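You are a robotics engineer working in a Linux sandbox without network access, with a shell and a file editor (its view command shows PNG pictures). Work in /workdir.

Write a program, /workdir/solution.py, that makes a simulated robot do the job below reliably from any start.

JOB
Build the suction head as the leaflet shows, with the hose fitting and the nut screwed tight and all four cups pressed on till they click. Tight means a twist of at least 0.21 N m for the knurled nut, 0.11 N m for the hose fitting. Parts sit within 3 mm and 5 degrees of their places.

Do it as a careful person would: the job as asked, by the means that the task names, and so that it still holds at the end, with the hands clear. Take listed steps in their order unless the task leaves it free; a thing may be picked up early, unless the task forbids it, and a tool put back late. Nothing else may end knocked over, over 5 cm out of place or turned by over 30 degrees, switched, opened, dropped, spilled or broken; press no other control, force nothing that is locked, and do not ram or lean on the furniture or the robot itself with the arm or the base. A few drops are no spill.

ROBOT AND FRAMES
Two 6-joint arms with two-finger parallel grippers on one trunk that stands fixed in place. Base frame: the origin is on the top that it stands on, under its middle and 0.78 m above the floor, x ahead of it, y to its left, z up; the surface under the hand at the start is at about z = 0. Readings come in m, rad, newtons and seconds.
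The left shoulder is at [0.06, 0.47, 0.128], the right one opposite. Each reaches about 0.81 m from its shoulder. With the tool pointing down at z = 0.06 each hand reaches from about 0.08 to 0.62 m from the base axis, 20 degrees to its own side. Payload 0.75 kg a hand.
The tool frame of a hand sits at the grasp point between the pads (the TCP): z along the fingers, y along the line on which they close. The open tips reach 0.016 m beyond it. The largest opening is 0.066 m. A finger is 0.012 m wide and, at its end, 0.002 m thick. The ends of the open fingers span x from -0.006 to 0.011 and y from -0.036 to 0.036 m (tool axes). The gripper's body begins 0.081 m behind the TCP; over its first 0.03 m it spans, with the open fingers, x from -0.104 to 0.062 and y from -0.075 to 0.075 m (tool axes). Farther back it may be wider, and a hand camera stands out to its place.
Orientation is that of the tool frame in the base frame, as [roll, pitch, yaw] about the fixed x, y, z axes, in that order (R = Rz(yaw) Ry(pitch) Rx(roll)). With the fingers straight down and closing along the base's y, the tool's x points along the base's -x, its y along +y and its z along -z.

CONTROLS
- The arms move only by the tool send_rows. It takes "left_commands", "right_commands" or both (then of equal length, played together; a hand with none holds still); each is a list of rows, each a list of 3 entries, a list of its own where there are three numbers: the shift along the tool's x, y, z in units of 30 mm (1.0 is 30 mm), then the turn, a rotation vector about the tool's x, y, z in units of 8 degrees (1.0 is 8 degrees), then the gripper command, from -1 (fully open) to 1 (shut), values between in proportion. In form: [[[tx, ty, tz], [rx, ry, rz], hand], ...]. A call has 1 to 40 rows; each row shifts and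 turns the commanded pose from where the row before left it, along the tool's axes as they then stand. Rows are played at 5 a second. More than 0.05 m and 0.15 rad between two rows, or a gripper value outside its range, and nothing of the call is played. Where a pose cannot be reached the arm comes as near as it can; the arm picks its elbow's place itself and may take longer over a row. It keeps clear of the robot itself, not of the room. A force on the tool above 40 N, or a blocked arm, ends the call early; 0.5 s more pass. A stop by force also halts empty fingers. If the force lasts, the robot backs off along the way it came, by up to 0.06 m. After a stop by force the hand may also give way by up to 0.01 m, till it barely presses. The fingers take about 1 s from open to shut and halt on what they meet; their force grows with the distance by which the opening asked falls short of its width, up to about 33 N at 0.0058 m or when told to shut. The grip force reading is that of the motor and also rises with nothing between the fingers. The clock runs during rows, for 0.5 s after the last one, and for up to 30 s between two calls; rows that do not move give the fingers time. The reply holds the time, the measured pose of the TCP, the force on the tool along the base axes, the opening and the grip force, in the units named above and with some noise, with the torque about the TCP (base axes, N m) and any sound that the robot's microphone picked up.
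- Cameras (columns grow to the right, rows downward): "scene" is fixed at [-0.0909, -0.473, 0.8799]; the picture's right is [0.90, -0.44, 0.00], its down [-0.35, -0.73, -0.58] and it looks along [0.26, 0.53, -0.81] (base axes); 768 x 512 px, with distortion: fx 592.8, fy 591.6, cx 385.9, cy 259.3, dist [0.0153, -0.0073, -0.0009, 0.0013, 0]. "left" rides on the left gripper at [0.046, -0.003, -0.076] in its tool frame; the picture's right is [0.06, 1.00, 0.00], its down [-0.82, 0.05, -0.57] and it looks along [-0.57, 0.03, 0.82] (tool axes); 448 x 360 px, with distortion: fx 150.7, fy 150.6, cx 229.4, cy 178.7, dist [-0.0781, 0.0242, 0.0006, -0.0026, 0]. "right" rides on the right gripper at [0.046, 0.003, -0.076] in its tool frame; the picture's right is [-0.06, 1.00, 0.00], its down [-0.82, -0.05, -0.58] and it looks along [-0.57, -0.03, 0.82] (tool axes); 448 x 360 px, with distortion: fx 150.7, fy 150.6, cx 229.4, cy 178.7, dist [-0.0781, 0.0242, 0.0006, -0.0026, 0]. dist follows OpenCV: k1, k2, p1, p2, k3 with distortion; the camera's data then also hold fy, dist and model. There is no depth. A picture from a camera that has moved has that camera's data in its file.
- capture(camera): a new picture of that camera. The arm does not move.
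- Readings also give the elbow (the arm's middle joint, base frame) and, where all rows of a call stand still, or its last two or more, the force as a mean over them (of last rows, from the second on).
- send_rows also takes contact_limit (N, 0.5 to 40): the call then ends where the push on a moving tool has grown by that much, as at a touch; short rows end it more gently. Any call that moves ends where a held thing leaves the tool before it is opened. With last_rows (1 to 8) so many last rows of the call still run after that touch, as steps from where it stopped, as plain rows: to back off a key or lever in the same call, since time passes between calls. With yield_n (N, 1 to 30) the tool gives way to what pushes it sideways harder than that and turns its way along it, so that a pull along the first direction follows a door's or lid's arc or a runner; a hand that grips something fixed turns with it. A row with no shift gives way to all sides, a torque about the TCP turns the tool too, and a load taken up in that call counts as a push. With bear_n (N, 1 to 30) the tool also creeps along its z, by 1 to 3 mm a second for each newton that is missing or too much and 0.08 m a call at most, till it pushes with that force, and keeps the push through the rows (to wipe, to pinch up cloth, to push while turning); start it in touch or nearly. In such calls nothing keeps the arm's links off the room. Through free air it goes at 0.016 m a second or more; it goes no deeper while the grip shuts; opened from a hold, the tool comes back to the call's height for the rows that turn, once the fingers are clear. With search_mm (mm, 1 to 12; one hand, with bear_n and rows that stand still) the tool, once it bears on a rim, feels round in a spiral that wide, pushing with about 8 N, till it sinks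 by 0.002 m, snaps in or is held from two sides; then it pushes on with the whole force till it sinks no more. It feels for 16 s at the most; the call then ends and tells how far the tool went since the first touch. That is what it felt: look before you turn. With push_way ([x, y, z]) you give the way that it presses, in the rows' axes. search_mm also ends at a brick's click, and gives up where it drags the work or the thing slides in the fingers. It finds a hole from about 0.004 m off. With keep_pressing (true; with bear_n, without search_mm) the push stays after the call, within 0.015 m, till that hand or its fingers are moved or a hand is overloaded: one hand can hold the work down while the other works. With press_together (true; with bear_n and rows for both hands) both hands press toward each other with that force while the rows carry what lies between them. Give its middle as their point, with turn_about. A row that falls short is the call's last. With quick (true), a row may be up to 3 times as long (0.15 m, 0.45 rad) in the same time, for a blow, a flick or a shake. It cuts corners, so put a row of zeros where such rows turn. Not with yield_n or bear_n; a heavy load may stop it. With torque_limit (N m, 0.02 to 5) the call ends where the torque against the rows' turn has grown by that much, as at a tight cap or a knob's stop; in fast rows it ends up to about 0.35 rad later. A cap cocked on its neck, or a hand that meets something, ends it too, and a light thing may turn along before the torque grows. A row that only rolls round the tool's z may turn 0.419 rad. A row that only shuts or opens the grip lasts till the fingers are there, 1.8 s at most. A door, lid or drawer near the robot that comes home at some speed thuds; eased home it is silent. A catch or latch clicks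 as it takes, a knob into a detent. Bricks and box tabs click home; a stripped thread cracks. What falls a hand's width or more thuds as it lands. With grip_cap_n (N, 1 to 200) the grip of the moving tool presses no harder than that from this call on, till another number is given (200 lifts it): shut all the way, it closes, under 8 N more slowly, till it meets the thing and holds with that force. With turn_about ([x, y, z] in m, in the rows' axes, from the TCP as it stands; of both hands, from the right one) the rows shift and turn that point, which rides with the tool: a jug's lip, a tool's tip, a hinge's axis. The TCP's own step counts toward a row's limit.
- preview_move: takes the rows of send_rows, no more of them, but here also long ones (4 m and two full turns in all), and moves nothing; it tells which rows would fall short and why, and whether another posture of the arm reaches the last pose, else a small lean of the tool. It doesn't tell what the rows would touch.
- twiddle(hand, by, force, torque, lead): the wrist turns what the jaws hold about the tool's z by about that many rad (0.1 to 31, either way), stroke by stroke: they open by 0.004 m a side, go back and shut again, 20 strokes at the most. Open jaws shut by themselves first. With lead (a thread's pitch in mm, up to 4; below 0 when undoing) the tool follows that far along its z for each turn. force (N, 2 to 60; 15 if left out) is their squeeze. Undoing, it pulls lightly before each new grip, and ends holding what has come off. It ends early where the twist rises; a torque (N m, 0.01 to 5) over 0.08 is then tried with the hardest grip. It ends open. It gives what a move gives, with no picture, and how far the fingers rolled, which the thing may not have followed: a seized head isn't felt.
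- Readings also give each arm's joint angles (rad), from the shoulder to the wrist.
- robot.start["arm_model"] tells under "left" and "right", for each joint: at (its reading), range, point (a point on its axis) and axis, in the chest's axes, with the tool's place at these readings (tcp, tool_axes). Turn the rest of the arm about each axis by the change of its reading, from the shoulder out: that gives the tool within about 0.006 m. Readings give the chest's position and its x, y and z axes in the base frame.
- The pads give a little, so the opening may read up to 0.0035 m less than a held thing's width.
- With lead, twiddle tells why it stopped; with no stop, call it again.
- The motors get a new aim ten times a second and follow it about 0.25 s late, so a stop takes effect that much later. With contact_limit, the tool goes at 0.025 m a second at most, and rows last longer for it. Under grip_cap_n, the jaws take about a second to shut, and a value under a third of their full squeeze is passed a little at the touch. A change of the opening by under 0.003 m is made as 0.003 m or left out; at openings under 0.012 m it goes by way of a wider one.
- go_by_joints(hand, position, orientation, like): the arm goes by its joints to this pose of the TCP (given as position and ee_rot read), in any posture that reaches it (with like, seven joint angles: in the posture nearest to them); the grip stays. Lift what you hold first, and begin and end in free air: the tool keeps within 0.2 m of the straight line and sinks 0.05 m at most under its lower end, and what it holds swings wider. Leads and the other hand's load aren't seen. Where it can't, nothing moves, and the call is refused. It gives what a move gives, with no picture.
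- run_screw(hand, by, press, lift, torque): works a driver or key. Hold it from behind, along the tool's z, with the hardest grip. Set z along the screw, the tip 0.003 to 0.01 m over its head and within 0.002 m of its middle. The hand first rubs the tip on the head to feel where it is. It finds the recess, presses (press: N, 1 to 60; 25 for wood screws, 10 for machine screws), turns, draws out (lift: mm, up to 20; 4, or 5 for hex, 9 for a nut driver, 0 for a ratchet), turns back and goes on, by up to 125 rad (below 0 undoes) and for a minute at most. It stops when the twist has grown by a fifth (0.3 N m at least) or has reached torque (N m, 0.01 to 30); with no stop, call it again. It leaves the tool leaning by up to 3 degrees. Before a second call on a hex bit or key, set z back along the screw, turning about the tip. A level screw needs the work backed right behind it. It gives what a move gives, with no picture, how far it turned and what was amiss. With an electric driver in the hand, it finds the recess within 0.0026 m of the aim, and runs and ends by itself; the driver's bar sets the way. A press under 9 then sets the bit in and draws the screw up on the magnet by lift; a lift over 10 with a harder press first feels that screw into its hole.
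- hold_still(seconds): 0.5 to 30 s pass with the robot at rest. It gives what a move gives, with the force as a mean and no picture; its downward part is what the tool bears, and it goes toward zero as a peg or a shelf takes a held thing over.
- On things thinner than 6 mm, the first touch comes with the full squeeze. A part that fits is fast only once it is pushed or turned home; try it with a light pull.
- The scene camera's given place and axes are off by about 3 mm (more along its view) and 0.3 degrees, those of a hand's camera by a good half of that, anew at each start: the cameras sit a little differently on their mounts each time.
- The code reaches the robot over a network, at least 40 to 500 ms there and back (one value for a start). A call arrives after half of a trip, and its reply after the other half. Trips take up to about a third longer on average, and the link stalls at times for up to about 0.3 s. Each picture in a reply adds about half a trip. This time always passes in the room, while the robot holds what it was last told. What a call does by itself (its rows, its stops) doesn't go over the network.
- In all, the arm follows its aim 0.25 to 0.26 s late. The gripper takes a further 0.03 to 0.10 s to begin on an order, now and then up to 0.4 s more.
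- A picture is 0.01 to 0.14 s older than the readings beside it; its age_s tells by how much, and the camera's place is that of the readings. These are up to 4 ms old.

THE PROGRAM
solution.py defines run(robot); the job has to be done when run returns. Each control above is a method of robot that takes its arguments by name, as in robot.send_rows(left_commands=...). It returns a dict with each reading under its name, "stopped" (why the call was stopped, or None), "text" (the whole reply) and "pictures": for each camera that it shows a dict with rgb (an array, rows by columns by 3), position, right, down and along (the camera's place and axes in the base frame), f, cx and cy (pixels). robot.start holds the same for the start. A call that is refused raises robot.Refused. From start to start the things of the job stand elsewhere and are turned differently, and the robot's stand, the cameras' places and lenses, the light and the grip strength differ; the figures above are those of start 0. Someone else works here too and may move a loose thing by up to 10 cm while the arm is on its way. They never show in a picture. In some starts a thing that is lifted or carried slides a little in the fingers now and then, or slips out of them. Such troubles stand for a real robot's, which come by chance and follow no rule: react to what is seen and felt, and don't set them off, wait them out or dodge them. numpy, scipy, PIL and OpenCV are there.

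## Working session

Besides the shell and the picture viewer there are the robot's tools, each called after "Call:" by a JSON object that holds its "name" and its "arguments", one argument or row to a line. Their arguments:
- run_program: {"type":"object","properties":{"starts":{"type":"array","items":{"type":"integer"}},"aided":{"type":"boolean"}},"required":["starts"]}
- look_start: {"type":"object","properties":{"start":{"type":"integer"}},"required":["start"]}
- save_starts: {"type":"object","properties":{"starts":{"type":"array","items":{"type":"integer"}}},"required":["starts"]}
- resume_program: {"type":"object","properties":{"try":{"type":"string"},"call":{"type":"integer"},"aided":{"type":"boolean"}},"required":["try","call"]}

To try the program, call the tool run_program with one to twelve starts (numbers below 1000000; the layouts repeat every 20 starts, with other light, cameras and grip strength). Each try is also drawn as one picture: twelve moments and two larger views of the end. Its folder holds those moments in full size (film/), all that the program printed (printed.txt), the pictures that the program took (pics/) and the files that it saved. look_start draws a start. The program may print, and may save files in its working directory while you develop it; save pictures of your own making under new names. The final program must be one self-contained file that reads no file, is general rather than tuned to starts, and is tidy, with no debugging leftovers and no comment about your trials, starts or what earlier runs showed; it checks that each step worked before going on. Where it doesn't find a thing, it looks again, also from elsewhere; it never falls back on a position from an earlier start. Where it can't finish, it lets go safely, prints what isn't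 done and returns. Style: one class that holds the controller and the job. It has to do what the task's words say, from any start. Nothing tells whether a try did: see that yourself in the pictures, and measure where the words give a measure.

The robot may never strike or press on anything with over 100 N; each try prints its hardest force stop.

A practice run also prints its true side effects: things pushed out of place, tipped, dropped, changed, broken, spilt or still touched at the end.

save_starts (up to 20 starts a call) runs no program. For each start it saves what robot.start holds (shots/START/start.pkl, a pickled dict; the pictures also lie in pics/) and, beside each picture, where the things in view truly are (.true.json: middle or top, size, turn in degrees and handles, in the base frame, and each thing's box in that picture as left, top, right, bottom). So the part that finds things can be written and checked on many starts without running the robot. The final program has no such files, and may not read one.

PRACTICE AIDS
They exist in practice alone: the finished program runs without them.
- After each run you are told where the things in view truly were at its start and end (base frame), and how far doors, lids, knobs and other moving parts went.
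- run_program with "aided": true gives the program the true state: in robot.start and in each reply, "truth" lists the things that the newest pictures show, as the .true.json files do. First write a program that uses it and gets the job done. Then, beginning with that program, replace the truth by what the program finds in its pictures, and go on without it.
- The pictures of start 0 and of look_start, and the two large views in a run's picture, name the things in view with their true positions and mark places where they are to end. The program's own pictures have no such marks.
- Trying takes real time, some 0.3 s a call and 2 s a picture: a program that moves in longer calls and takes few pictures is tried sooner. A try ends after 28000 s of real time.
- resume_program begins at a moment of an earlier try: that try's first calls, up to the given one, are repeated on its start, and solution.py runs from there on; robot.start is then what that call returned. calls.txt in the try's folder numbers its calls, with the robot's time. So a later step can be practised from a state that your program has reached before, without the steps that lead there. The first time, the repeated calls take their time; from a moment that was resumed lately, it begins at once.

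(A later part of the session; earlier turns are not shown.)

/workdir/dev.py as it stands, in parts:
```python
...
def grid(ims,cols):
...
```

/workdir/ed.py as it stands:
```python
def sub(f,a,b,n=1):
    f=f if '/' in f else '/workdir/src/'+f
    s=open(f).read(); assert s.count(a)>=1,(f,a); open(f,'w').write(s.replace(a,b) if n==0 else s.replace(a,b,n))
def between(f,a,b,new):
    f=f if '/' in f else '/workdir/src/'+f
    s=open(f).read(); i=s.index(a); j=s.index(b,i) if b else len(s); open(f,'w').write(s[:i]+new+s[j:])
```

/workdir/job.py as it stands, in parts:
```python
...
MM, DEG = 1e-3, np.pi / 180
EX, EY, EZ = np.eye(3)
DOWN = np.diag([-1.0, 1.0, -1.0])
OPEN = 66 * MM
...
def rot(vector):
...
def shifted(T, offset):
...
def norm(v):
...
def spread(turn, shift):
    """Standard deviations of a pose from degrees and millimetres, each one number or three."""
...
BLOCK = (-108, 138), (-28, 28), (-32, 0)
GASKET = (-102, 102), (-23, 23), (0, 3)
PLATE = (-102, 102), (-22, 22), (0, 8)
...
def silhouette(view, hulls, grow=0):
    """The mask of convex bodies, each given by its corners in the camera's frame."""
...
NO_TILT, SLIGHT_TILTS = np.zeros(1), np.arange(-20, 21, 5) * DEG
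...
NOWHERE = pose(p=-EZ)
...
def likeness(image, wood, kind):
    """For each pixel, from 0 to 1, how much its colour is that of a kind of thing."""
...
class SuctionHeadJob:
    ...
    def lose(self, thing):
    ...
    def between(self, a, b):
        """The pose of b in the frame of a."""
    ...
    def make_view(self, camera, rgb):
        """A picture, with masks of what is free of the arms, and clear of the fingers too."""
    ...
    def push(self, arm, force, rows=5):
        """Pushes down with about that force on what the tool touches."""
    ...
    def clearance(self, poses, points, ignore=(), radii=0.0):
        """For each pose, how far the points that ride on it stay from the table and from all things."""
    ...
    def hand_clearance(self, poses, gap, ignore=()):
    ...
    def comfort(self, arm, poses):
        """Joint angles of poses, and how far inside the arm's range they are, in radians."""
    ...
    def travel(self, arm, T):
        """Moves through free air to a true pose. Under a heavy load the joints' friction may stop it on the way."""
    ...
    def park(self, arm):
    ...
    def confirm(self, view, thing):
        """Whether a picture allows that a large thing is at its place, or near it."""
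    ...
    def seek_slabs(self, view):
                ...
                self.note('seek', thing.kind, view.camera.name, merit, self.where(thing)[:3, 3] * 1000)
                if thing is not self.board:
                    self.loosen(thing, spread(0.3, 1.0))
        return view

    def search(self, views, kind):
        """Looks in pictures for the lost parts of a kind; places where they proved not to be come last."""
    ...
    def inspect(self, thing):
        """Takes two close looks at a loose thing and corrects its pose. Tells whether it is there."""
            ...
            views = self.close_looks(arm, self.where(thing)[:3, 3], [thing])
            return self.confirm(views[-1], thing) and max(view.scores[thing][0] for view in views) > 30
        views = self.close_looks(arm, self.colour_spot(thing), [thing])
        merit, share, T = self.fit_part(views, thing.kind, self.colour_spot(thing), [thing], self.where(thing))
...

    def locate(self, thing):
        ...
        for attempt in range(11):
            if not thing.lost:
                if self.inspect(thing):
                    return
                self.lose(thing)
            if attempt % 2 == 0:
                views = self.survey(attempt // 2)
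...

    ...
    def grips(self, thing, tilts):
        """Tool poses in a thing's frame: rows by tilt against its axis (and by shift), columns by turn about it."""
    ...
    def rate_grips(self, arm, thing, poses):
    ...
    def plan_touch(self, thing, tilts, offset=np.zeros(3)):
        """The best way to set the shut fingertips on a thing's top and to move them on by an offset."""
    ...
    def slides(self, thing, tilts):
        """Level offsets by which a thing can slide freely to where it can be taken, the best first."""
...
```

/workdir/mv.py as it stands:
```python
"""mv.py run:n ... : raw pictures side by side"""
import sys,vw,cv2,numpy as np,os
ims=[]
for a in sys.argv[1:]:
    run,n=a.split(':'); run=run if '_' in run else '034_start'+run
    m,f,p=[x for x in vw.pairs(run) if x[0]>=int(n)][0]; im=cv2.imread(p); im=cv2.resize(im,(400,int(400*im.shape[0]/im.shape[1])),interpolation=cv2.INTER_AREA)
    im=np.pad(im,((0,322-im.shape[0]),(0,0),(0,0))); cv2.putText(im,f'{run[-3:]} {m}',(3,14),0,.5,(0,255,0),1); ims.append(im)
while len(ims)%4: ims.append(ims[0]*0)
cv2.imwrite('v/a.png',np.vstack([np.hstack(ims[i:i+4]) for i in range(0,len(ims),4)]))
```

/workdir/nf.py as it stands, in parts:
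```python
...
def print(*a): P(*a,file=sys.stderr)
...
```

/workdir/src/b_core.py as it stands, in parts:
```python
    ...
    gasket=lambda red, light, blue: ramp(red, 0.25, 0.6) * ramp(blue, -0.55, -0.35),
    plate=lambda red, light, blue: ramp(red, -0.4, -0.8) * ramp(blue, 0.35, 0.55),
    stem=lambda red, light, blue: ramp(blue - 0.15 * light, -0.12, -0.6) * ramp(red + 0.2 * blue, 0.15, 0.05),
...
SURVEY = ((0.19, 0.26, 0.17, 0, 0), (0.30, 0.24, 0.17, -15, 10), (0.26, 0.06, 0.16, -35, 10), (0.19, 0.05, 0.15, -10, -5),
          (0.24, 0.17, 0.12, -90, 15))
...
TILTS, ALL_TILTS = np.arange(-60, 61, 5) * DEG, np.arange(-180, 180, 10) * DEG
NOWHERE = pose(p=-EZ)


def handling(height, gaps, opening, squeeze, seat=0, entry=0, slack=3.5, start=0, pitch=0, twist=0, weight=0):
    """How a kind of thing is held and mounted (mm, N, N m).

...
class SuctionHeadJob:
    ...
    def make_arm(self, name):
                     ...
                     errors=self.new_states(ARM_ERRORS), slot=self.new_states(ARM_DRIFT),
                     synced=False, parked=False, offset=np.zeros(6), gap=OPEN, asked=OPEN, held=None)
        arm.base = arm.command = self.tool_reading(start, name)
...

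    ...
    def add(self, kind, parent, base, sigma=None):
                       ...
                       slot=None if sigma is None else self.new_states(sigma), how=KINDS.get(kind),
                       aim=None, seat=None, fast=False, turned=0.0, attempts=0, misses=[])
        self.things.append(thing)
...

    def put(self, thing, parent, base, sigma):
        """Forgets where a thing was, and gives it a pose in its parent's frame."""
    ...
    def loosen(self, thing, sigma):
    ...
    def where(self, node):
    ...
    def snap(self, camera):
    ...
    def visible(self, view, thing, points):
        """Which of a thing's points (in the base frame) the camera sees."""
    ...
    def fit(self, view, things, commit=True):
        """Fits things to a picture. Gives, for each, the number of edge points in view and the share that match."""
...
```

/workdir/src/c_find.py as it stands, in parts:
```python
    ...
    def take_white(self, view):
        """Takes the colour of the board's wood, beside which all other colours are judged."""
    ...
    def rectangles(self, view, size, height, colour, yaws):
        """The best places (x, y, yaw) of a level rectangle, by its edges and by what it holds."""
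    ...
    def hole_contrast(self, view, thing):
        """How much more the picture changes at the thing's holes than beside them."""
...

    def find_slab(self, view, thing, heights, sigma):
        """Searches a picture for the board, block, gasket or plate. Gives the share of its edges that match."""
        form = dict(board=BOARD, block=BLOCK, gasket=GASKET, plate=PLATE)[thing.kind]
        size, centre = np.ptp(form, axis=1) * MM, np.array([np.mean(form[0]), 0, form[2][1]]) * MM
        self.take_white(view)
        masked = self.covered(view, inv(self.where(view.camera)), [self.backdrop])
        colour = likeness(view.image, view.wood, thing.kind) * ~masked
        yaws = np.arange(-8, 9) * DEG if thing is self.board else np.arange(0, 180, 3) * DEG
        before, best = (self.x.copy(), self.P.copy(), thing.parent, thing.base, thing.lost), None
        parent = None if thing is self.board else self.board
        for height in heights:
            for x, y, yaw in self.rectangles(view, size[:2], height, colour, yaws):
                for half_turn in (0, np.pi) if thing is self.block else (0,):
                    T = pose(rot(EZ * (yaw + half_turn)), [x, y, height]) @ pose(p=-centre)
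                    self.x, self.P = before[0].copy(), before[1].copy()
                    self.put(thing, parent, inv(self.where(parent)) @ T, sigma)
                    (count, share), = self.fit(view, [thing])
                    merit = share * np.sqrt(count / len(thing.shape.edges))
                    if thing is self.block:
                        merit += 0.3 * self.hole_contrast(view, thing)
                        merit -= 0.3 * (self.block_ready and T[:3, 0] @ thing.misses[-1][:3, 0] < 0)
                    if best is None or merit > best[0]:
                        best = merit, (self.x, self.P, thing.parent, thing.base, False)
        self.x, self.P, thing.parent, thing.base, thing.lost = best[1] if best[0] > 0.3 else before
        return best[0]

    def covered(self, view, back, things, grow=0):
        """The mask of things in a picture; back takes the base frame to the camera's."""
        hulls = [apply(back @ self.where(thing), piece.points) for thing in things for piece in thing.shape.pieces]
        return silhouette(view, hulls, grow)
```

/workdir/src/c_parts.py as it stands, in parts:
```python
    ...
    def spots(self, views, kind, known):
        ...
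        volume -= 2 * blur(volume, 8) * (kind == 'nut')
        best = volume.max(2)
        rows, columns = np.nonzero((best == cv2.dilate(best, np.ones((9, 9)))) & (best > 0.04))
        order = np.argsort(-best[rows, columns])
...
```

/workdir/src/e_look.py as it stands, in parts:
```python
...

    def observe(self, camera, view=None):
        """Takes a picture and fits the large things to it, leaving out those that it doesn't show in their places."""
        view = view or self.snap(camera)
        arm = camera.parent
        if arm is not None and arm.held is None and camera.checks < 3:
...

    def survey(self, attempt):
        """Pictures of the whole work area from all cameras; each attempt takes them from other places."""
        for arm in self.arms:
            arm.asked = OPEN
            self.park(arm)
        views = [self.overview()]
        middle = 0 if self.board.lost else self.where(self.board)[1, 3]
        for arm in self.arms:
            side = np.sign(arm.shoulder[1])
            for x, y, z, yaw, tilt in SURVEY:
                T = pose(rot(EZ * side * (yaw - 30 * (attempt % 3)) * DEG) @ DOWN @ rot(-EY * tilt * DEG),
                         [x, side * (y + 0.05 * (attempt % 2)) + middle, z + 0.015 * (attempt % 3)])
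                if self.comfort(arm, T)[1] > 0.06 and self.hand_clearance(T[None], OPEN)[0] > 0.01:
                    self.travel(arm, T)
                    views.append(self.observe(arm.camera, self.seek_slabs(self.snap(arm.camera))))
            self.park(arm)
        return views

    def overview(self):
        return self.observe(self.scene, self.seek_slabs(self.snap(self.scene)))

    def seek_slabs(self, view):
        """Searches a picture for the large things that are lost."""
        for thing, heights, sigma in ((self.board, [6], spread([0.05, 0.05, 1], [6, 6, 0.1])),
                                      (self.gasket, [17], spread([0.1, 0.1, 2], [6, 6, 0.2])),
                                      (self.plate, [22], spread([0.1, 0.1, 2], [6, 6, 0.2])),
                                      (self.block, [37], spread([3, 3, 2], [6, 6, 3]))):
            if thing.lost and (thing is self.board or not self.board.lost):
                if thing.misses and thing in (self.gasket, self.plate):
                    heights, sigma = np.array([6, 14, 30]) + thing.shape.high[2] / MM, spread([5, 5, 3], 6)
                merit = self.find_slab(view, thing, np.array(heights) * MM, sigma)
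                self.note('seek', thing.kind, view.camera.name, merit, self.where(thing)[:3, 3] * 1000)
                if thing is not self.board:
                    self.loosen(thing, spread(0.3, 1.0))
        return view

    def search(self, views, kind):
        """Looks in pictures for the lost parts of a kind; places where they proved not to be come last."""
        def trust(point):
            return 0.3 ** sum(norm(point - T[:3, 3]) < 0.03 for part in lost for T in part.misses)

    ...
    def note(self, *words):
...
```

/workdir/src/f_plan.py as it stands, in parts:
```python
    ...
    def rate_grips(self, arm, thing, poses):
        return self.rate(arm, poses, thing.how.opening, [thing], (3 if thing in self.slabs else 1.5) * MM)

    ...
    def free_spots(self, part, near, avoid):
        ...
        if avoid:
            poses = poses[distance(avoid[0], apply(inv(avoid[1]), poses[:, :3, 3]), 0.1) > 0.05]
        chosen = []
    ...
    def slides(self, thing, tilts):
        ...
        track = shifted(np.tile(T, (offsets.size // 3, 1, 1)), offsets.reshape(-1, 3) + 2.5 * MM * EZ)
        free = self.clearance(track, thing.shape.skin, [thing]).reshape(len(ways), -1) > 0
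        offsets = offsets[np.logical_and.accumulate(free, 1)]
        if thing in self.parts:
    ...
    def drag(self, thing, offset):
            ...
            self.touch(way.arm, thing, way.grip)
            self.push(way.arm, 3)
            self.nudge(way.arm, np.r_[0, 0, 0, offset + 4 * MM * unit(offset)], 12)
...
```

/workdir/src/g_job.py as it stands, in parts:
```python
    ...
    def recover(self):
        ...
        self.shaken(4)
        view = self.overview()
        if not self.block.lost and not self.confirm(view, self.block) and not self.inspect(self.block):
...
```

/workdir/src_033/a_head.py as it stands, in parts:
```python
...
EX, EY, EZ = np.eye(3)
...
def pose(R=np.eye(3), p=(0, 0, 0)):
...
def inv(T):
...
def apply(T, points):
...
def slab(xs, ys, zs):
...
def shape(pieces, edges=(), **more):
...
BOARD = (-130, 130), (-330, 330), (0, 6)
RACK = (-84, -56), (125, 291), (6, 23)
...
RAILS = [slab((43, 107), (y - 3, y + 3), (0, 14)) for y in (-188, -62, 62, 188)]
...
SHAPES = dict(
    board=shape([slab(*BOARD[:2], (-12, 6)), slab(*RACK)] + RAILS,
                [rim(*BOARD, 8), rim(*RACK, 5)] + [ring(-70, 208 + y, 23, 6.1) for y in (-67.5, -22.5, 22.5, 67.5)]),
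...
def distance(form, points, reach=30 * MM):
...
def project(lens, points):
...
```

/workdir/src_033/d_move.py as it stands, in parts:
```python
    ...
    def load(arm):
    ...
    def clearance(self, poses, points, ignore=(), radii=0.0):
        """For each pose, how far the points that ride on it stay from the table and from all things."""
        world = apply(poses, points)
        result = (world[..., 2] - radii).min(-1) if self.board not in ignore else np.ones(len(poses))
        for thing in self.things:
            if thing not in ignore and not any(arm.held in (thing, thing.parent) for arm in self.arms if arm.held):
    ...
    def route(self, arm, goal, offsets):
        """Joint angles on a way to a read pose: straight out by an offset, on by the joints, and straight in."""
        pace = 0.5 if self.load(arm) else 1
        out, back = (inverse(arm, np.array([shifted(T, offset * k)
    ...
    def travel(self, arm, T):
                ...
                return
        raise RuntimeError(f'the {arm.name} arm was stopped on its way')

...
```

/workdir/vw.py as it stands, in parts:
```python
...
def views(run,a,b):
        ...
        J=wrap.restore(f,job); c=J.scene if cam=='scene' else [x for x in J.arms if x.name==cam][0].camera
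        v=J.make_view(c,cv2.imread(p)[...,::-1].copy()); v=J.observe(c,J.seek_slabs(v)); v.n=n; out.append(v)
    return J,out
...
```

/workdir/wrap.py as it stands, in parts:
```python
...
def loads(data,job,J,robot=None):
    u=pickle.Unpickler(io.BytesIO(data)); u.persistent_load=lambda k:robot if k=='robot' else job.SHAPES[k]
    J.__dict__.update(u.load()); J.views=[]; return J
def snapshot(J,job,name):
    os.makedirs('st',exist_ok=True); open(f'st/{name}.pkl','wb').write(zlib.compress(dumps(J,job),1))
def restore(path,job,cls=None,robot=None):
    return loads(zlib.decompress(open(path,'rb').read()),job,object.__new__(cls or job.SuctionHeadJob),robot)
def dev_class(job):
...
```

```bash
cd /workdir; cp -r src src_038
python3 - <<'E'
from ed import *
sub('b_core.py',"plate=lambda red, light, blue: ramp(red, -0.4, -0.8) * ramp(blue, 0.35, 0.55),","plate=lambda red, light, blue: ramp(red, -0.2, -0.45) * ramp(blue, 0.35, 0.52),")
sub('b_core.py',"NOWHERE = pose(p=-EZ)\n","""NOWHERE = pose(p=-EZ)
# The planes that bound the work area; the first is the table's top.
FENCE = np.array([[0, 0, 1, 0], [-1, 0, 0, 0.71], [0, -1, 0, 0.63], [0, 1, 0, 0.63], [-0.56, -0.83, 0, 0.8],
                  [-0.56, 0.83, 0, 0.8]])
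""")
sub('d_move.py','''"""For each pose, how far the points that ride on it stay from the table and from all things."""
        world = apply(poses, points)
        result = (world[..., 2] - radii).min(-1) if self.board not in ignore else np.ones(len(poses))
''','''"""For each pose, how far the points that ride on it stay from the work area's bounds and from all things."""
        world = apply(poses, points)
        result = ((world @ FENCE[:, :3].T + FENCE[:, 3]).min(-1) - radii).min(-1)
''')
sub('d_move.py',"pace = 0.5 if self.load(arm) else 1","pace = 0.5 if self.load(arm) else arm.pace")
sub('d_move.py','''        raise RuntimeError(f'the {arm.name} arm was stopped on its way')''','''        arm.pace = 0.4
        raise RuntimeError(f'the {arm.name} arm was stopped on its way')''')
sub('b_core.py',"synced=False, parked=False,","synced=False, parked=False, pace=1.0,")
sub('c_parts.py',"        best = volume.max(2)\n","""        near = distance(self.board.shape, apply(inv(self.where(self.board)), grid[:, ::len(heights)]), 1) < 0.14
        best = volume.max(2) * near
""")
sub('c_find.py','''    def find_slab(self''','''    def colour_share(self, view, slab, colour):
        """The share of a slab's top in view that has its colour; one where little of it is in view."""
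        edges = slab.shape.edges
        points = apply(self.where(slab), edges[edges[:, 6] > 0, :3] * [0.95, 0.65, 1])
        pixels = project(view.lens, apply(inv(self.where(view.camera)), points[self.visible(view, slab, points)]))
        return sample(colour, pixels[None]).mean() if len(pixels) > 25 else 1

    def find_slab(self''')
sub('c_find.py','''        masked = self.covered(view, inv(self.where(view.camera)), [self.backdrop])
''','''        masked = self.covered(view, inv(self.where(view.camera)), [self.backdrop] + [self.rack] * (thing is self.block))
''')
sub('c_find.py','''                    if best is None or merit > best[0]:''','''                    if thing is not self.board:
                        merit *= ramp(self.colour_share(view, thing, colour), 0.1, 0.4)
                    if best is None or merit > best[0]:''')
sub('a_head.py',"board=shape([slab(*BOARD[:2], (-12, 6)), slab(*RACK)] + RAILS,","board=shape([slab(*BOARD[:2], (-12, 6)), slab(*RACK)] + RAILS,")
E
grep -n "self.board not in ignore\|self.board\]" src/*.py; grep -n "ignore" src/*.py | grep board
```

```text
(no output)
```

```bash
cd /workdir; python3 - <<'E'
from ed import *
sub('c_find.py','''        masked = self.covered(view, inv(self.where(view.camera)), [self.backdrop] + [self.rack] * (thing is self.block))
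''','''        masked = self.covered(view, inv(self.where(view.camera)), [self.backdrop])
        if thing is self.block:
            masked |= silhouette(view, [apply(self.between(view.camera, self.board), slab(*RACK).points)], 1)
''')
sub('e_look.py','''            return self.confirm(views[-1], thing) and max(view.scores[thing][0] for view in views) > 30
''','''            view = views[-1]
            return (self.confirm(view, thing) and max(view.scores[thing][0] for view in views) > 30
                    and self.colour_share(view, thing, likeness(view.image, view.wood, thing.kind)) > 0.2)
''')
sub('e_look.py','''            if not thing.lost:
                if self.inspect(thing):
                    return
                self.lose(thing)
''','''            if not thing.lost:
                if self.inspect(thing):
                    return
                self.lose(thing)
''')
E
./build.sh; cat > h4.py <<'E'
# find_slab in every survey view, with the slab lost; compare with the later estimate
import sys,glob,re,vw,job,wrap,cv2,numpy as np,pickle,os
from job import *
out=[]
for run in sys.argv[1:]:
    prs=vw.pairs(run)[:11]; ref=wrap.restore(prs[-1][1],job)
    if '108' in run: ref=None
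    for n,f,p in prs[:1]+prs[1::2]:
        for k,h,s in((1,37,spread([3,3,2],[6,6,3])),(2,17,spread([.1,.1,2],[6,6,.2])),(3,22,spread([.1,.1,2],[6,6,.2]))):
            J=wrap.restore(f,job); cam=re.search(r'_(\w+)\.pkl',os.path.basename(f)).group(1); c=J.scene if cam=='scene' else [x for x in J.arms if x.name==cam][0].camera
            v=J.make_view(c,cv2.imread(p)[...,::-1].copy())
            if J.board.lost: J.find_slab(v,J.board,[.006],spread([.05,.05,1],[6,6,.1]))
            t=J.slabs[k]; t.parent,t.base,t.lost=None,NOWHERE,True
            m=J.find_slab(v,t,[h*MM],s); pos=J.where(t)[:3,3]
            err=norm(pos-ref.where(ref.slabs[k])[:3,3])*1000 if ref else -1
            out.append((run[-3:],n,cam,t.kind,round(float(m),2),round(float(err)),(pos*1000).round()))
pickle.dump(out,open('v/h4_%s.pkl'%sys.argv[1],'wb'))
E
R=$(ls runs | grep '^03[48]_start'); A=$(echo "$R" | head -11); B=$(echo "$R" | tail -10); time (python3 h4.py $A & python3 h4.py $B; wait); python3 - <<'E'
import pickle,glob,numpy as np
o=sum((pickle.load(open(f,'rb')) for f in glob.glob('/workdir/v/h4_*.pkl')),[])
for kind in('block','gasket','plate'):
    r=[x for x in o if x[3]==kind and x[0]!='108']
    print(kind,len(r),'found ok',sum(x[4]>.3 and x[5]<12 for x in r),'wrong',[x[:6] for x in r if x[4]>.3 and x[5]>=12],'scene misses',[x[:5] for x in r if x[2]=='scene' and x[4]<=.3])
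print([x[1:] for x in o if x[0]=='108' and x[4]>.3])
E
```

```text
block 120 found ok 93 wrong [('100', 6, 'scene', 'block', 1.24, 14), ('100', 16, 'left', 'block', 1.14, 15), ('101', 8, 'left', 'block', 0.39, 130), ('103', 8, 'left', 'block', 0.6, 13), ('105', 8, 'left', 'block', 0.33, 138), ('107', 8, 'left', 'block', 0.93, 21), ('116', 8, 'left', 'block', 0.34, 158), ('116', 25, 'right', 'block', 0.7, 39), ('118', 8, 'left', 'block', 0.4, 286), ('118', 12, 'left', 'block', 0.77, 42), ('t76', 8, 'left', 'block', 0.49, 156), ('t76', 25, 'right', 'block', 0.67, 39), ('t77', 8, 'left', 'block', 0.76, 19), ('t78', 12, 'left', 'block', 0.74, 49), ('t79', 6, 'scene', 'block', 1.07, 19), ('t79', 8, 'left', 'block', 0.55, 24), ('t83', 6, 'scene', 'block', 1.29, 12), ('t83', 8, 'left', 'block', 0.72, 15), ('t87', 8, 'left', 'block', 0.88, 25), ('t92', 8, 'left', 'block', 0.31, 255), ('t92', 21, 'right', 'block', 0.6, 38), ('t96', 25, 'right', 'block', 0.72, 40)] scene misses []
gasket 120 found ok 80 wrong [('100', 6, 'scene', 'gasket', 0.99, 13), ('101', 8, 'left', 'gasket', 0.4, 33), ('105', 8, 'left', 'gasket', 0.4, 18), ('116', 8, 'left', 'gasket', 0.38, 20), ('t76', 21, 'right', 'gasket', 0.44, 257), ('t79', 6, 'scene', 'gasket', 0.97, 20), ('t79', 8, 'left', 'gasket', 0.39, 31), ('t80', 8, 'left', 'gasket', 0.33, 13), ('t83', 6, 'scene', 'gasket', 0.85, 12), ('t83', 8, 'left', 'gasket', 0.31, 15), ('t85', 6, 'scene', 'gasket', 0.83, 14), ('t87', 8, 'left', 'gasket', 0.34, 20), ('t88', 8, 'left', 'gasket', 0.32, 22), ('t96', 8, 'left', 'gasket', 0.33, 12), ('t96', 21, 'right', 'gasket', 0.46, 255)] scene misses []
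plate 120 found ok 95 wrong [('100', 6, 'scene', 'plate', 0.81, 16), ('100', 16, 'left', 'plate', 0.62, 13), ('101', 8, 'left', 'plate', 0.51, 669), ('101', 16, 'left', 'plate', 0.48, 47), ('110', 8, 'left', 'plate', 0.42, 661), ('t79', 6, 'scene', 'plate', 0.8, 20), ('t83', 6, 'scene', 'plate', 0.85, 12)] scene misses []
[(6, 'scene', 'gasket', 0.64, -1, array([376.,  59.,  14.])), (8, 'left', 'gasket', 0.4, -1, array([351.,  63.,  14.])), (12, 'left', 'block', 1.22, -1, array([ 150., -179.,   39.])), (12, 'left', 'gasket', 0.81, -1, array([363.,  57.,  14.])), (12, 'left', 'plate', 0.66, -1, array([ 362., -192.,   14.])), (16, 'left', 'block', 1.21, -1, array([ 151., -192.,   39.])), (16, 'left', 'gasket', 0.54, -1, array([364.,  60.,  14.])), (16, 'left', 'plate', 0.58, -1, array([ 370., -206.,   14.])), (21, 'right', 'plate', 0.4, -1, array([ 355., -188.,   14.])), (25, 'right', 'block', 1.11, -1, array([ 156., -175.,   46.])), (25, 'right', 'gasket', 0.45, -1, array([381.,  69.,  14.])), (25, 'right', 'plate', 0.56, -1, array([ 377., -186.,   14.]))]
real	1m11.501s
user	2m13.053s
sys	0m1.149s
```

```bash
cd /workdir; python3 - <<'E'
from ed import *
between('c_find.py','    def find_slab(self','    def covered(self','''    def find_slab(self, view, thing, heights, sigma):
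        """Searches a picture for the board, block, gasket or plate. A doubtful find is only kept as a guess."""
        form = dict(board=BOARD, block=BLOCK, gasket=GASKET, plate=PLATE)[thing.kind]
        size, centre = np.ptp(form, axis=1) * MM, np.array([np.mean(form[0]), 0, form[2][1]]) * MM
        self.take_white(view)
        masked = self.covered(view, inv(self.where(view.camera)), [self.backdrop])
        if thing is self.block:
            masked |= silhouette(view, [apply(self.between(view.camera, self.board), slab(*RACK).points)], 1)
        colour = likeness(view.image, view.wood, thing.kind) * ~masked
        yaws = np.arange(-8, 9) * DEG if thing is self.board else np.arange(0, 180, 3) * DEG
        before, finds = (self.x, self.P, None, NOWHERE, True), []
        parent = None if thing is self.board else self.board
        for height in heights:
            for x, y, yaw in self.rectangles(view, size[:2], height, colour, yaws):
                for half_turn in (0, np.pi) if thing is self.block else (0,):
                    T = pose(rot(EZ * (yaw + half_turn)), [x, y, height]) @ pose(p=-centre)
                    self.x, self.P = before[0].copy(), before[1].copy()
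                    self.put(thing, parent, inv(self.where(parent)) @ T, sigma)
                    merit = self.slab_merit(view, thing, colour)
                    finds.append((merit, self.between(parent, thing), (self.x, self.P, parent, thing.base, False)))
        merit, T, state = max(finds, key=lambda find: find[0])
        self.note('seek', thing.kind, view.camera.name, merit, (self.where(parent) @ T)[:3, 3] * 1000)
        sure = merit > dict(board=0.3, block=0.9).get(thing.kind, 0.6)
        self.x, self.P, thing.parent, thing.base, thing.lost = state if sure else before
        if merit > thing.guess[0]:
            thing.guess = merit, T

    def slab_merit(self, view, thing, colour):
        """Fits a large thing to a picture and tells how well its edges, its holes and its colour agree with it."""
        (count, share), = self.fit(view, [thing])
        merit, T = share * np.sqrt(count / len(thing.shape.edges)), self.where(thing)
        if thing is self.block:
            merit += 0.3 * self.hole_contrast(view, thing)
            merit -= 0.3 * (self.block_ready and T[:3, 0] @ thing.misses[-1][:3, 0] < 0)
        if thing is not self.board:
            merit *= ramp(self.colour_share(view, thing, colour), 0.1, 0.4)
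        return merit * 0.8 ** min(sum(norm(T[:3, 3] - miss[:3, 3]) < 0.012 for miss in thing.misses), 2)

''')
between('e_look.py','    def survey(self','    def search(self','''    def survey(self, attempt):
        """Pictures of the whole work area from all cameras; each attempt takes them from other places."""
        for arm in self.arms:
            arm.asked = OPEN
            self.park(arm)
        for thing in self.slabs:
            thing.guess = 0.3, None
        views = [self.seek_slabs(self.scene)]
        middle = 0 if self.board.lost else self.where(self.board)[1, 3]
        for arm in self.arms:
            side = np.sign(arm.shoulder[1])
            for x, y, z, yaw, tilt in SURVEY:
                T = pose(rot(EZ * side * (yaw - 30 * (attempt % 3)) * DEG) @ DOWN @ rot(-EY * tilt * DEG),
                         [x, side * (y + 0.05 * (attempt % 2)) + middle, z + 0.015 * (attempt % 3)])
                if self.comfort(arm, T)[1] > 0.06 and self.hand_clearance(T[None], OPEN)[0] > 0.01:
                    self.travel(arm, T)
                    views.append(self.seek_slabs(arm.camera))
            self.park(arm)
        for thing in self.slabs:
            if thing.lost and thing.guess[1] is not None:
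                self.put(thing, self.board, thing.guess[1], spread(2, 4))
        return views

    def seek_slabs(self, camera):
        """Takes a picture and searches it for the large things that are lost."""
        view = self.observe(camera)
        for thing, heights, sigma in ((self.board, [6], spread([0.05, 0.05, 1], [6, 6, 0.1])),
                                      (self.gasket, [17], spread([0.1, 0.1, 2], [6, 6, 0.2])),
                                      (self.plate, [22], spread([0.1, 0.1, 2], [6, 6, 0.2])),
                                      (self.block, [37], spread([3, 3, 2], [6, 6, 3]))):
            if thing.lost and (thing is self.board or not self.board.lost):
                if thing.misses and thing in (self.gasket, self.plate):
                    heights, sigma = np.array([6, 14, 30]) + thing.shape.high[2] / MM, spread([5, 5, 3], 6)
                self.find_slab(view, thing, np.array(heights) * MM, sigma)
                if thing is not self.board:
                    self.loosen(thing, spread(0.3, 1.0))
        view.eye, view.maps = self.between(self.board, camera), {}
        return view

''')
sub('e_look.py','''    def observe(self, camera, view=None):''','''    def observe(self, camera):''')
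sub('e_look.py','''        view = view or self.snap(camera)
        arm = camera.parent''','''        view, arm = self.snap(camera), camera.parent''')
sub('g_job.py','view = self.overview()','view = self.seek_slabs(self.scene)')
sub('b_core.py','attempts=0, misses=[])','attempts=0, misses=[], guess=(0.3, None))')
sub('/workdir/vw.py',"v=J.make_view(c,cv2.imread(p)[...,::-1].copy()); v=J.observe(c,J.seek_slabs(v)); v.n=n; out.append(v)","J.snap=lambda c:J.make_view(c,cv2.imread(p)[...,::-1].copy()); v=J.seek_slabs(c); v.n=n; out.append(v)")
sub('/workdir/wrap.py',"J.__dict__.update(u.load()); J.views=[]; return J","""J.__dict__.update(u.load()); J.views=[]
    for t in J.things:
        for k,v in dict(guess=(.3,None),attempts=0).items(): t.__dict__.setdefault(k,v)
    for a in J.arms: a.__dict__.setdefault('pace',1.0)
    return J""")
E
./build.sh; grep -n "overview" src/*.py dry.py; for r in 107 118 116; do echo == $r; python3 lg.py 038_start$r 0 2000 'INJECT|TROUB|drag|move|fetch (plate|gasket)|seek (plate|gasket)|block at|make sure' | cut -c1-140 | head -32 | tail -22; done
```

```text
dry.py:52:    def overview(s): pass
== 107
[129 217s] move fitting right 2.76 20.0 [270.5 106.2   6.1]
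[221 402s] fetch gasket left 2.55 0.00011459665254114654
[234 424s] INJECT gasket 0.58 [255.4  13.8 111.2]
[236 428s] TROUBLE the gasket was dropped on purpose
[241 436s] seek gasket scene 0.79 [259.2  11.3   6.3]
[245 443s] make sure gasket False False
[247 447s] seek gasket scene 0.78 [258.4  11.2   8.4]
[278 488s] move stem left 3.17 0.00011459665254114654 [269.6 165.7   6.1]
[309 532s] move stem left 3.17 0.00011459665254114654 [269.7 165.7   6.1]
[340 576s] move stem left 3.17 0.00011459665254114654 [269.8 165.6   6.1]
[371 620s] move stem left 3.17 0.00011459665254114654 [269.8 165.6   6.2]
[402 664s] move stem left 3.17 0.00011459665254114654 [269.8 165.5   6.2]
[433 707s] move stem left 3.17 0.00011459665254114654 [269.8 165.5   6.2]
[456 740s] TROUBLE the gasket cannot be brought to its place
[470 759s] move stem left 3.1 0.00011459665254114654 [344.  211.8   6.4]
[485 787s] TROUBLE the left hand met something
[511 828s] move stem left 2.96 90.0 [332.6 291.4  16.2]
[543 880s] move stem right 3.2 0.00011459665254114654 [ 291.4 -194.1    5.8]
[575 927s] move stem left 3.14 0.00011459665254114654 [347.9   1.8   6.2]
[607 977s] move cup right 2.41 35.0 [ 305.5 -148.9    5.9]
[620 1002s] INJECT cup 0.6 [ 323.9 -123.1   47.2]
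[622 1006s] TROUBLE the cup was dropped on purpose
== 118
[171 380s] TROUBLE the gasket was dropped on purpose
[176 389s] seek gasket scene 0.98 [191.5  -7.8   7. ]
[180 398s] make sure gasket False False
[182 403s] seek gasket scene 0.97 [191.3  -8.    7.2]
[209 452s] fetch gasket right 2.15 0.00011459665254114654
[279 581s] move stem right 2.94 100.0 [ 285.5 -166.9   15.2]
[404 820s] fetch plate right 3.15 0.00011459665254114654
[417 843s] INJECT plate 0.44 [ 329.5 -128.8  109.4]
[419 846s] TROUBLE the plate was dropped on purpose
[424 855s] seek plate scene 0.6 [272.8  -0.2  33.6]
[428 863s] make sure plate False False
[430 869s] seek plate scene 0.54 [269.5  -0.6  33.8]
[457 917s] TROUBLE the plate cannot be brought to its place
[467 936s] block at [268.1  -0.5  37.3] [0.3 0.5]
[467 936s] move block right 2.87 0.00011459665254114654 [195.2 -70.1  38. ]
[497 993s] block at [195.2 -67.3  38. ] [-0.5 -0.1]
[504 1005s] seek plate scene 0.85 [ 322.9 -129.4   12.5]
[530 1050s] TROUBLE the plate cannot be brought to its place
[540 1071s] block at [195.2 -66.6  37.7] [-0.2  0.1]
[540 1071s] TROUBLE the block has no good place
[550 1092s] block at [195.3 -66.8  37.6] [-0.2  0.1]
[550 1092s] TROUBLE the block has no good place
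== 116
[183 342s] seek gasket scene 0.96 [386.2  38.8  19. ]
[215 390s] move stem right 3.2 0.00011459665254114654 [ 301.6 -321.4    6.1]
[247 437s] move stem left 3.18 0.00011459665254114654 [387.5 204.2   5.9]
[274 476s] TROUBLE the gasket cannot be brought to its place
[284 492s] block at [284.2 -96.3  38.2] [-0.6  0.2]
[288 497s] move cup right 3.2 0.00011459665254114654 [ 346.9 -366.1    6.1]
[301 518s] INJECT cup 0.86 [ 334.6 -367.1   67.6]
[303 522s] TROUBLE the cup was dropped on purpose
[336 566s] block at [284.2 -96.3  38.3] [-0.6  0.2]
[336 566s] TROUBLE the block has no good place
[346 583s] block at [284.7 -96.3  38. ] [-0.1  0.2]
[346 583s] TROUBLE the block has no good place
[356 600s] block at [284.2 -96.6  37.9] [-0.4  0. ]
[356 600s] TROUBLE the block has no good place
[366 619s] block at [284.5 -95.9  37.6] [-0.2  0. ]
[366 619s] TROUBLE the block has no good place
[376 640s] block at [284.5 -96.4  37.6] [0.  0.1]
[376 640s] TROUBLE the block has no good place
[386 659s] block at [284.6 -96.4  37.6] [0.3 0.3]
[386 659s] TROUBLE the block has no good place
[396 675s] block at [284.4 -96.3  38. ] [0.4 0.3]
[396 675s] TROUBLE the block has no good place
```

```bash
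cd /workdir; cat > h5.py <<'E'
import sys,glob,re,vw,job,wrap,cv2,numpy as np
from job import *
for run,n,kind in (('107',457,'gasket'),('107',9999,'plate'),('118',531,'plate'),('116',275,'gasket')):
    fs=sorted(glob.glob(f'runs/038_start{run}/st/step*.pkl'),key=lambda f:int(re.search(r'step(\d+)',f).group(1)))
    f=[x for x in fs if int(re.search(r'step(\d+)',x).group(1))<=n][-1]; J=wrap.restore(f,job); t=getattr(J,kind)
    B=J.where(J.board); T=J.where(t); print(run,f[-11:],kind,'in board',(inv(B)@T)[:3,3]*1000,'xaxis',T[:3,0],'z',T[:3,2],'block',(inv(B)@J.where(J.block))[:3,3]*1000)
    g=J.grips(t,SLIGHT_TILTS); seat=J.where(J.block)@pose(p=[0,0,t.how.seat])
    for arm in J.arms:
        P=(T@g); flat=P.reshape(-1,4,4); q,c=J.comfort(arm,flat)
        cl=J.hand_clearance(shifted(flat,3*MM*EZ),t.how.opening,[t]); room=np.min([J.hand_clearance(shifted(flat,z*EZ),t.how.opening,[t]) for z in(.006,.024,.045)],0)
        print('  ',arm.name,'comfort',c.max().round(2),'clear',(cl[c>.06].max(initial=-1)*1000).round(1),'room',(room[c>.06].max(initial=-1)*1000).round(1),'take',J.rate_grips(arm,t,P).max().round(1),'leave',J.rate_grips(arm,t,seat@g).max().round(1))
    s=J.slides(t,SLIGHT_TILTS); print('   slides',len(s),[o*1000 for o in s[:3]],'own clearance',J.clearance(T[None],t.shape.skin,[t])*1000, [bool(J.plan_touch(t,SLIGHT_TILTS[::2],o)) for o in s[:5]])
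E
python3 h5.py; H=330 python3 ov.py 038_start107 455 >/dev/null; cp v/ov.png v/o1.png; H=330 python3 ov.py 038_start118 528 530; cp v/ov.png v/o2.png;  H=330 python3 ov.py 038_start116 272 274; python3 -c "
import cv2,numpy as np
a,b,c=[cv2.imread('v/'+x+'.png') for x in('o1','o2','ov')]
cv2.imwrite('v/a.png',np.vstack([np.hstack([a[:,:530],b[:,:1060]]),c]))"
```

```text
107 step457.pkl gasket in board [-27.68  25.95   6.06] xaxis [-0.02  1.    0.01] z [-0.03 -0.01  1.  ] block [-79.37 -23.94  37.79]
   left comfort 0.7 clear -12.1 room -10.2 take -9.0 leave 1.0
   right comfort 0.66 clear -12.2 room -10.2 take -9.0 leave 1.1
   slides 0 [] own clearance [-1.18] []
107 tep1128.pkl plate in board [-136.61  -36.92    4.36] xaxis [-0.03  1.   -0.  ] z [-0.2  -0.    0.98] block [-20.51  17.82  37.67]
   left comfort 0.64 clear -0.1 room 2.9 take -9.0 leave 1.4
   right comfort 0.78 clear -0.0 room 3.0 take -9.0 leave 1.4
   slides 0 [] own clearance [-0.89] []
118 step531.pkl plate in board [ 34.6  -62.77  10.6 ] xaxis [-0.04  1.    0.  ] z [-0.23 -0.01  0.97] block [-94.95  -0.52  37.74]
   left comfort 0.4 clear 0.1 room 3.1 take -9.0 leave 1.6
   right comfort 0.8 clear 0.1 room 3.1 take -9.0 leave 1.6
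   slides 0 [] own clearance [-0.59] []
116 step275.pkl gasket in board [ 45.35 105.09  12.84] xaxis [-0.01  1.    0.  ] z [-0.27 -0.    0.96] block [-60.7  -30.    38.02]
   left comfort 0.63 clear -0.2 room 2.8 take -9.0 leave 1.0
   right comfort 0.52 clear -0.2 room 2.8 take -9.0 leave 1.1
   slides 0 [] own clearance [0.3] []
```

View /workdir/v/a.png

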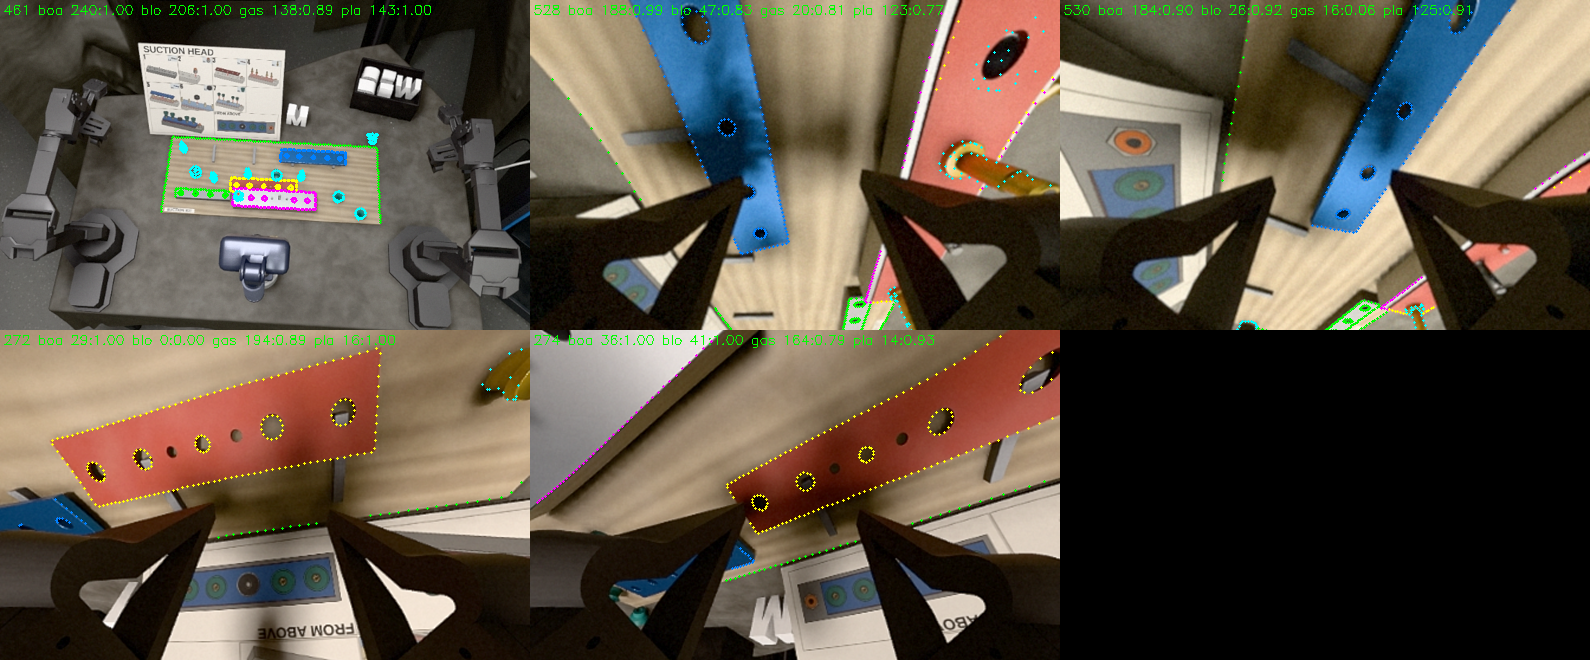

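```bash
cd /workdir; python3 - <<'E'
from ed import *
sub('f_plan.py',"[thing], (3 if thing in self.slabs else 1.5) * MM)","[thing], (5 if thing in self.slabs else 1.5) * MM)")
sub('f_plan.py',"poses[:, :3, 3]), 0.1) > 0.05]","poses[:, :3, 3]), 0.1) > 0.07]")
sub('f_plan.py','''        free = self.clearance(track, thing.shape.skin, [thing]).reshape(len(ways), -1) > 0
''','''        touching = min(self.clearance(shifted(T, 2.5 * MM * EZ)[None], thing.shape.skin, [thing])[0] - 0.3 * MM, 0)
        free = self.clearance(track, thing.shape.skin, [thing]).reshape(len(ways), -1) > touching
''')
sub('f_plan.py',"self.push(way.arm, 3)","self.push(way.arm, 10 if thing is self.plate else 3)")
E
./build.sh; python3 h5.py; sed -n 1,200p dry.py
```

```text
107 step457.pkl gasket in board [-27.68  25.95   6.06] xaxis [-0.02  1.    0.01] z [-0.03 -0.01  1.  ] block [-79.37 -23.94  37.79]
   left comfort 0.7 clear -12.1 room -10.2 take -9.0 leave 1.0
   right comfort 0.66 clear -12.2 room -10.2 take -9.0 leave 1.1
   slides 0 [] own clearance [-1.18] []
107 tep1128.pkl plate in board [-136.61  -36.92    4.36] xaxis [-0.03  1.   -0.  ] z [-0.2  -0.    0.98] block [-20.51  17.82  37.67]
   left comfort 0.64 clear -0.1 room 2.9 take 0.9 leave 1.4
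   right comfort 0.78 clear -0.0 room 3.0 take 0.9 leave 1.4
   slides 233 [array([-1.29, -4.83,  0.  ]), array([-2.5 , -4.33,  0.  ]), array([-0., -5.,  0.])] own clearance [-0.89] [True, True, True, True, True]
118 step531.pkl plate in board [ 34.6  -62.77  10.6 ] xaxis [-0.04  1.    0.  ] z [-0.23 -0.01  0.97] block [-94.95  -0.52  37.74]
   left comfort 0.4 clear 0.1 room 3.1 take 0.9 leave 1.6
   right comfort 0.8 clear 0.1 room 3.1 take 0.8 leave 1.6
   slides 238 [array([-1.29,  4.83,  0.  ]), array([-2.5 ,  4.33,  0.  ]), array([0., 5., 0.])] own clearance [-0.59] [True, True, True, True, True]
116 step275.pkl gasket in board [ 45.35 105.09  12.84] xaxis [-0.01  1.    0.  ] z [-0.27 -0.    0.96] block [-60.7  -30.    38.02]
   left comfort 0.63 clear -0.2 room 2.8 take 0.7 leave 1.0
   right comfort 0.52 clear -0.2 room 2.8 take 0.9 leave 1.1
   slides 200 [array([-4.83,  1.29,  0.  ]), array([-5.,  0.,  0.]), array([-4.83, -1.29,  0.  ])] own clearance [0.3] [True, True, True, True, True]
"""kinematic dry run of the whole job logic (no pictures, no physics)"""
import os; os.environ['OPENBLAS_NUM_THREADS']='1'
import sys,pickle,json,time,numpy as np,job,traceback
from job import *
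cv2.setNumThreads(1)
np.set_printoptions(precision=0,suppress=True,linewidth=200)
class Rob:
    Refused=KeyError
    def __init__(s,k): s.start=pickle.load(open(f'/workdir/shots/{k}/start.pkl','rb'))
class Dry(SuctionHeadJob):
    def note(s,*a):
        if a[0] in('move','drag','TROUBLE','route','SLIP','HIT','fetch'): s.log.append(' '.join(str(round(float(x),1) if isinstance(x,float) else x) for x in a))
    def mark(s,n): s.step=n
    def command_for(s,arm,q,push=0): return forward(arm,q)[0]
    def sync(s,arm): arm.command=arm.base; arm.synced=True
    def correct(s,arm,e): pass
    def send(s,arm,cmds,**o):
        arm.offset=np.zeros(6)
        if arm.held is not None and s.slip is not None and len(cmds)>2:
            s.slip-=1
            if s.slip<0:
                s.slip=None; T=cmds[s.rng.integers(len(cmds))]; arm.command=arm.base=T; arm.q=inverse(arm,T); s.fall(arm)
        T=cmds[-1]; q=inverse(arm,T)
        if np.isnan(q).any(): T,q=arm.base,arm.q
        arm.command=arm.base=T; arm.q=q
        if arm.held is None: arm.gap=arm.asked
        return {'cut':False,'stopped':None,arm.name+'_force':np.zeros(3)}
    def fall(s,arm):
        t=arm.held; arm.held=None; T=s.where(t); t.parent=s.board; t.aim=None
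        if t.slot is not None: s.x[t.slot]=0
        s.scatter(t,apply(T,t.shape.middle),T); s.note('SLIP',t.kind,s.where(t)[:3,3]*1000,s.where(t)[:3,2]*10); raise RuntimeError('slip')
    def scatter(s,t,c,T=None,roll=0.06):
        for k in range(400):
            if t in s.slabs: R=rot(EZ*(np.arctan2(T[1,0],T[0,0])+s.rng.normal()*.08))
            else: R=rot(EZ*s.rng.uniform(0,7))@rot(EY*DEG*s.rng.choice(dict(stem=[92],cup=[0,73,73,180],nut=[0,90],fitting=[0,90,90,180])[t.kind]))
            P=s.dropped(t.shape,pose(R,c+np.r_[s.rng.normal(size=2)*(.005+k*.0002),0])@pose(p=-t.shape.middle),[t])
            sk=apply(P,t.shape.skin); z=sk[:,2].min()
            if t in s.slabs:
                g=np.array([(x,y,t.shape.low[2]) for x in np.linspace(t.shape.low[0],t.shape.high[0],50) for y in np.linspace(t.shape.low[1],t.shape.high[1],6)])
                if (z<.0075 or z<.016 and k>5) and s.clearance(shifted(P,EZ*.0015)[None],g,[t])[0]>0: break
            elif z<.0075:
                if s.clearance(P[None],t.shape.skin,[t])[0]>-.001 and s.clearance(shifted(P,EZ*.002)[None],np.outer(np.linspace(0,1,19),t.shape.high*EZ),[t])[0]>.003: break
        d=rot(EZ*s.rng.uniform(0,7))[0]*MM
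        for k in range(int(s.rng.uniform(0,roll)/MM) if t in s.parts else 0):
            if s.clearance(shifted(P,d+EZ*.0015)[None],t.shape.skin,[t])[0]<0: break
            P=shifted(P,d)
        t.base=inv(s.where(s.board))@s.dropped(t.shape,P,[t]); t.lost=False
    def observe(s,c,v=None): return None
    def check(s,*a): pass
    def view_load(s,*a): pass
    def confirm(s,*a): return True
    def overview(s): pass
    def inspect(s,t):
        s.close_looks(s.nearest_arm(t),s.where(t)[:3,3] if t in s.slabs else s.colour_spot(t),[t]); return True
    def glide(s,arm,T,rows=5,**o): arm.offset=np.zeros(6); return super().glide(arm,T,rows)
    def shut(s,arm,t): arm.asked=0; arm.gap=t.how.gaps.mean()
    def sink(s,arm,goal,depth,entry): s.glide(arm,shifted(goal(),EZ*depth)); return 0
    def is_down(s,t): t.base=t.aim; s.x[t.slot]=0; return True
    def set_down(s,arm,T):
        t=arm.held; super().set_down(arm,T); t.base=inv(s.where(s.board))@T
    def tighten(s,p):
        way=s.plan(p,[s.where(p)],NO_TILT)
        if way is None: raise RuntimeError('cannot be reached')
        s.reach_round(way.arm,p,way.grip); lo,hi=s.roll_range(way.arm,p)
        if hi-lo<2: s.note('HIT roll range',hi-lo)
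        p.fast=True; p.base=p.seat; s.rise(way.arm,.04)
    def press(s,cup):
        way=s.plan_touch(cup,NO_TILT)
        if way is None: raise RuntimeError('cup cannot be reached')
        s.touch(way.arm,cup,way.grip); s.rise(way.arm,.03); cup.fast=True
    def make_sure(s,t): t.aim=None
    def attempt(s,*a):
        r=super().attempt(*a)
        if r and r!='slip':
            s.fails+=1
            if s.fails>=4: raise StopIteration(r)
        return r
    def locate(s,t): s.current=t; super().locate(t)
    fails=0; current=None
def make(seed,mode):
    k=seed%20; J=Dry(Rob(k)); J.log=[]; J.rng=rng=np.random.default_rng(seed); J.slip=None
    tr=json.load(open(f'/workdir/shots/{k}/pics/000_scene.true.json'))['things']
    for c in('left','right'):
        more=json.load(open(f'/workdir/shots/{k}/pics/000_{c}.true.json'))['things']; tr+=[m for m in more if not any(m['centre']==t['centre'] for t in tr)]
    by=lambda n:[t for t in tr if t['name']==n]
    b=dict(centre=np.array(by('clamp plate')[0]['centre'])-[.075,-.125,0] if by('clamp plate') else np.array(by('fibre gasket')[0]['centre'])-[.075,.125,0]); J.put(J.board,None,pose(p=[*b['centre'][:2],0]),np.zeros(6)); B=inv(J.where(J.board))
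    for t,n in((J.block,'manifold block'),(J.gasket,'fibre gasket'),(J.plate,'clamp plate')):
        x=(by(n)+[dict(yaw=-90,tilt=0,centre=b['centre']*[1,1,0]+([.075,.125,.0155] if t is J.gasket else [.075,-.125,.018] if t is J.plate else [-.06,-.045,.037]))])[0]; R=rot(EZ*x['yaw']*DEG); c=np.array(x['centre'])
        T=pose(R,c)@pose(p=-t.shape.middle)
        if t is J.block and x['tilt']: T=shifted(T,EZ*.001); T[:3,:3]=rot(-EY*x['tilt']*DEG)@R
        J.put(t,J.board,B@T,spread(.1,.1))
    for n,ps in(('cup stem',J.stems),('bellows cup',J.cups),('knurled nut',[J.nut]),('hose fitting',[J.fitting])):
        xs=by(n)
        for i,p in enumerate(ps):
            p.parent=J.board
            if i<len(xs) and not(mode&1 and rng.random()<.5):
                x=xs[i]; R=rot(EZ*rng.uniform(0,7))@rot(EY*x['tilt']*DEG)
                p.base=B@J.dropped(p.shape,pose(R,x['centre'])@pose(p=-p.shape.middle),J.parts); p.lost=False
    for p in J.parts:
        if p.lost:
            for _ in range(50):
                J.scatter(p,np.array([b['centre'][0]+rng.uniform(-.17,.06),rng.uniform(-.35,.35),0]),roll=0)
                if all(o is p or o.lost or J.gap_between(p,o.shape,J.where(o))>.02 for o in J.things if o is not J.board): break
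    J.surveyed=True
    if mode&2: J.slip=None
    return J
def trial(seed,mode):
    J=make(seed,mode); t0=time.process_time(); take=J.take
    def tk(arm,t,g):
        if mode&2 and J.rng.random()<.25: J.slip=J.rng.integers(0,2)
        take(arm,t,g)
    J.take=tk
    import io,contextlib; o=io.StringIO()
    with contextlib.redirect_stdout(o):
        try: J.run()
        except StopIteration as e: print('Last',e)
        except Exception: print(traceback.format_exc())
    return J,o.getvalue().strip(),time.process_time()-t0
if __name__=='__main__':
    mode=int(sys.argv[1])
    for seed in eval(sys.argv[2]):
        J,out,t=trial(seed,mode)
        if 'built' not in out: import wrap; del J.take; open(f'v/dry{seed}.pkl','wb').write(wrap.dumps(J,job))
        if len(sys.argv)>3: print('\n'.join(J.log))
        tb=[l[8:] for l in J.log if l.startswith('TROUBLE') and l!='TROUBLE slip']
        cnt=lambda w:sum(l.startswith(w) for l in J.log)
        print(seed,'ok' if 'built' in out else 'FAIL '+J.step+' '+out[-300:].split('Last')[-1],f'{t:.0f}s moves {cnt("move")} drags {cnt("drag")} routes {cnt("route")} slips {cnt("SLIP")}',{x:tb.count(x) for x in tb} or '',[l for l in J.log if 'HIT' in l] or '',flush=True)
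```

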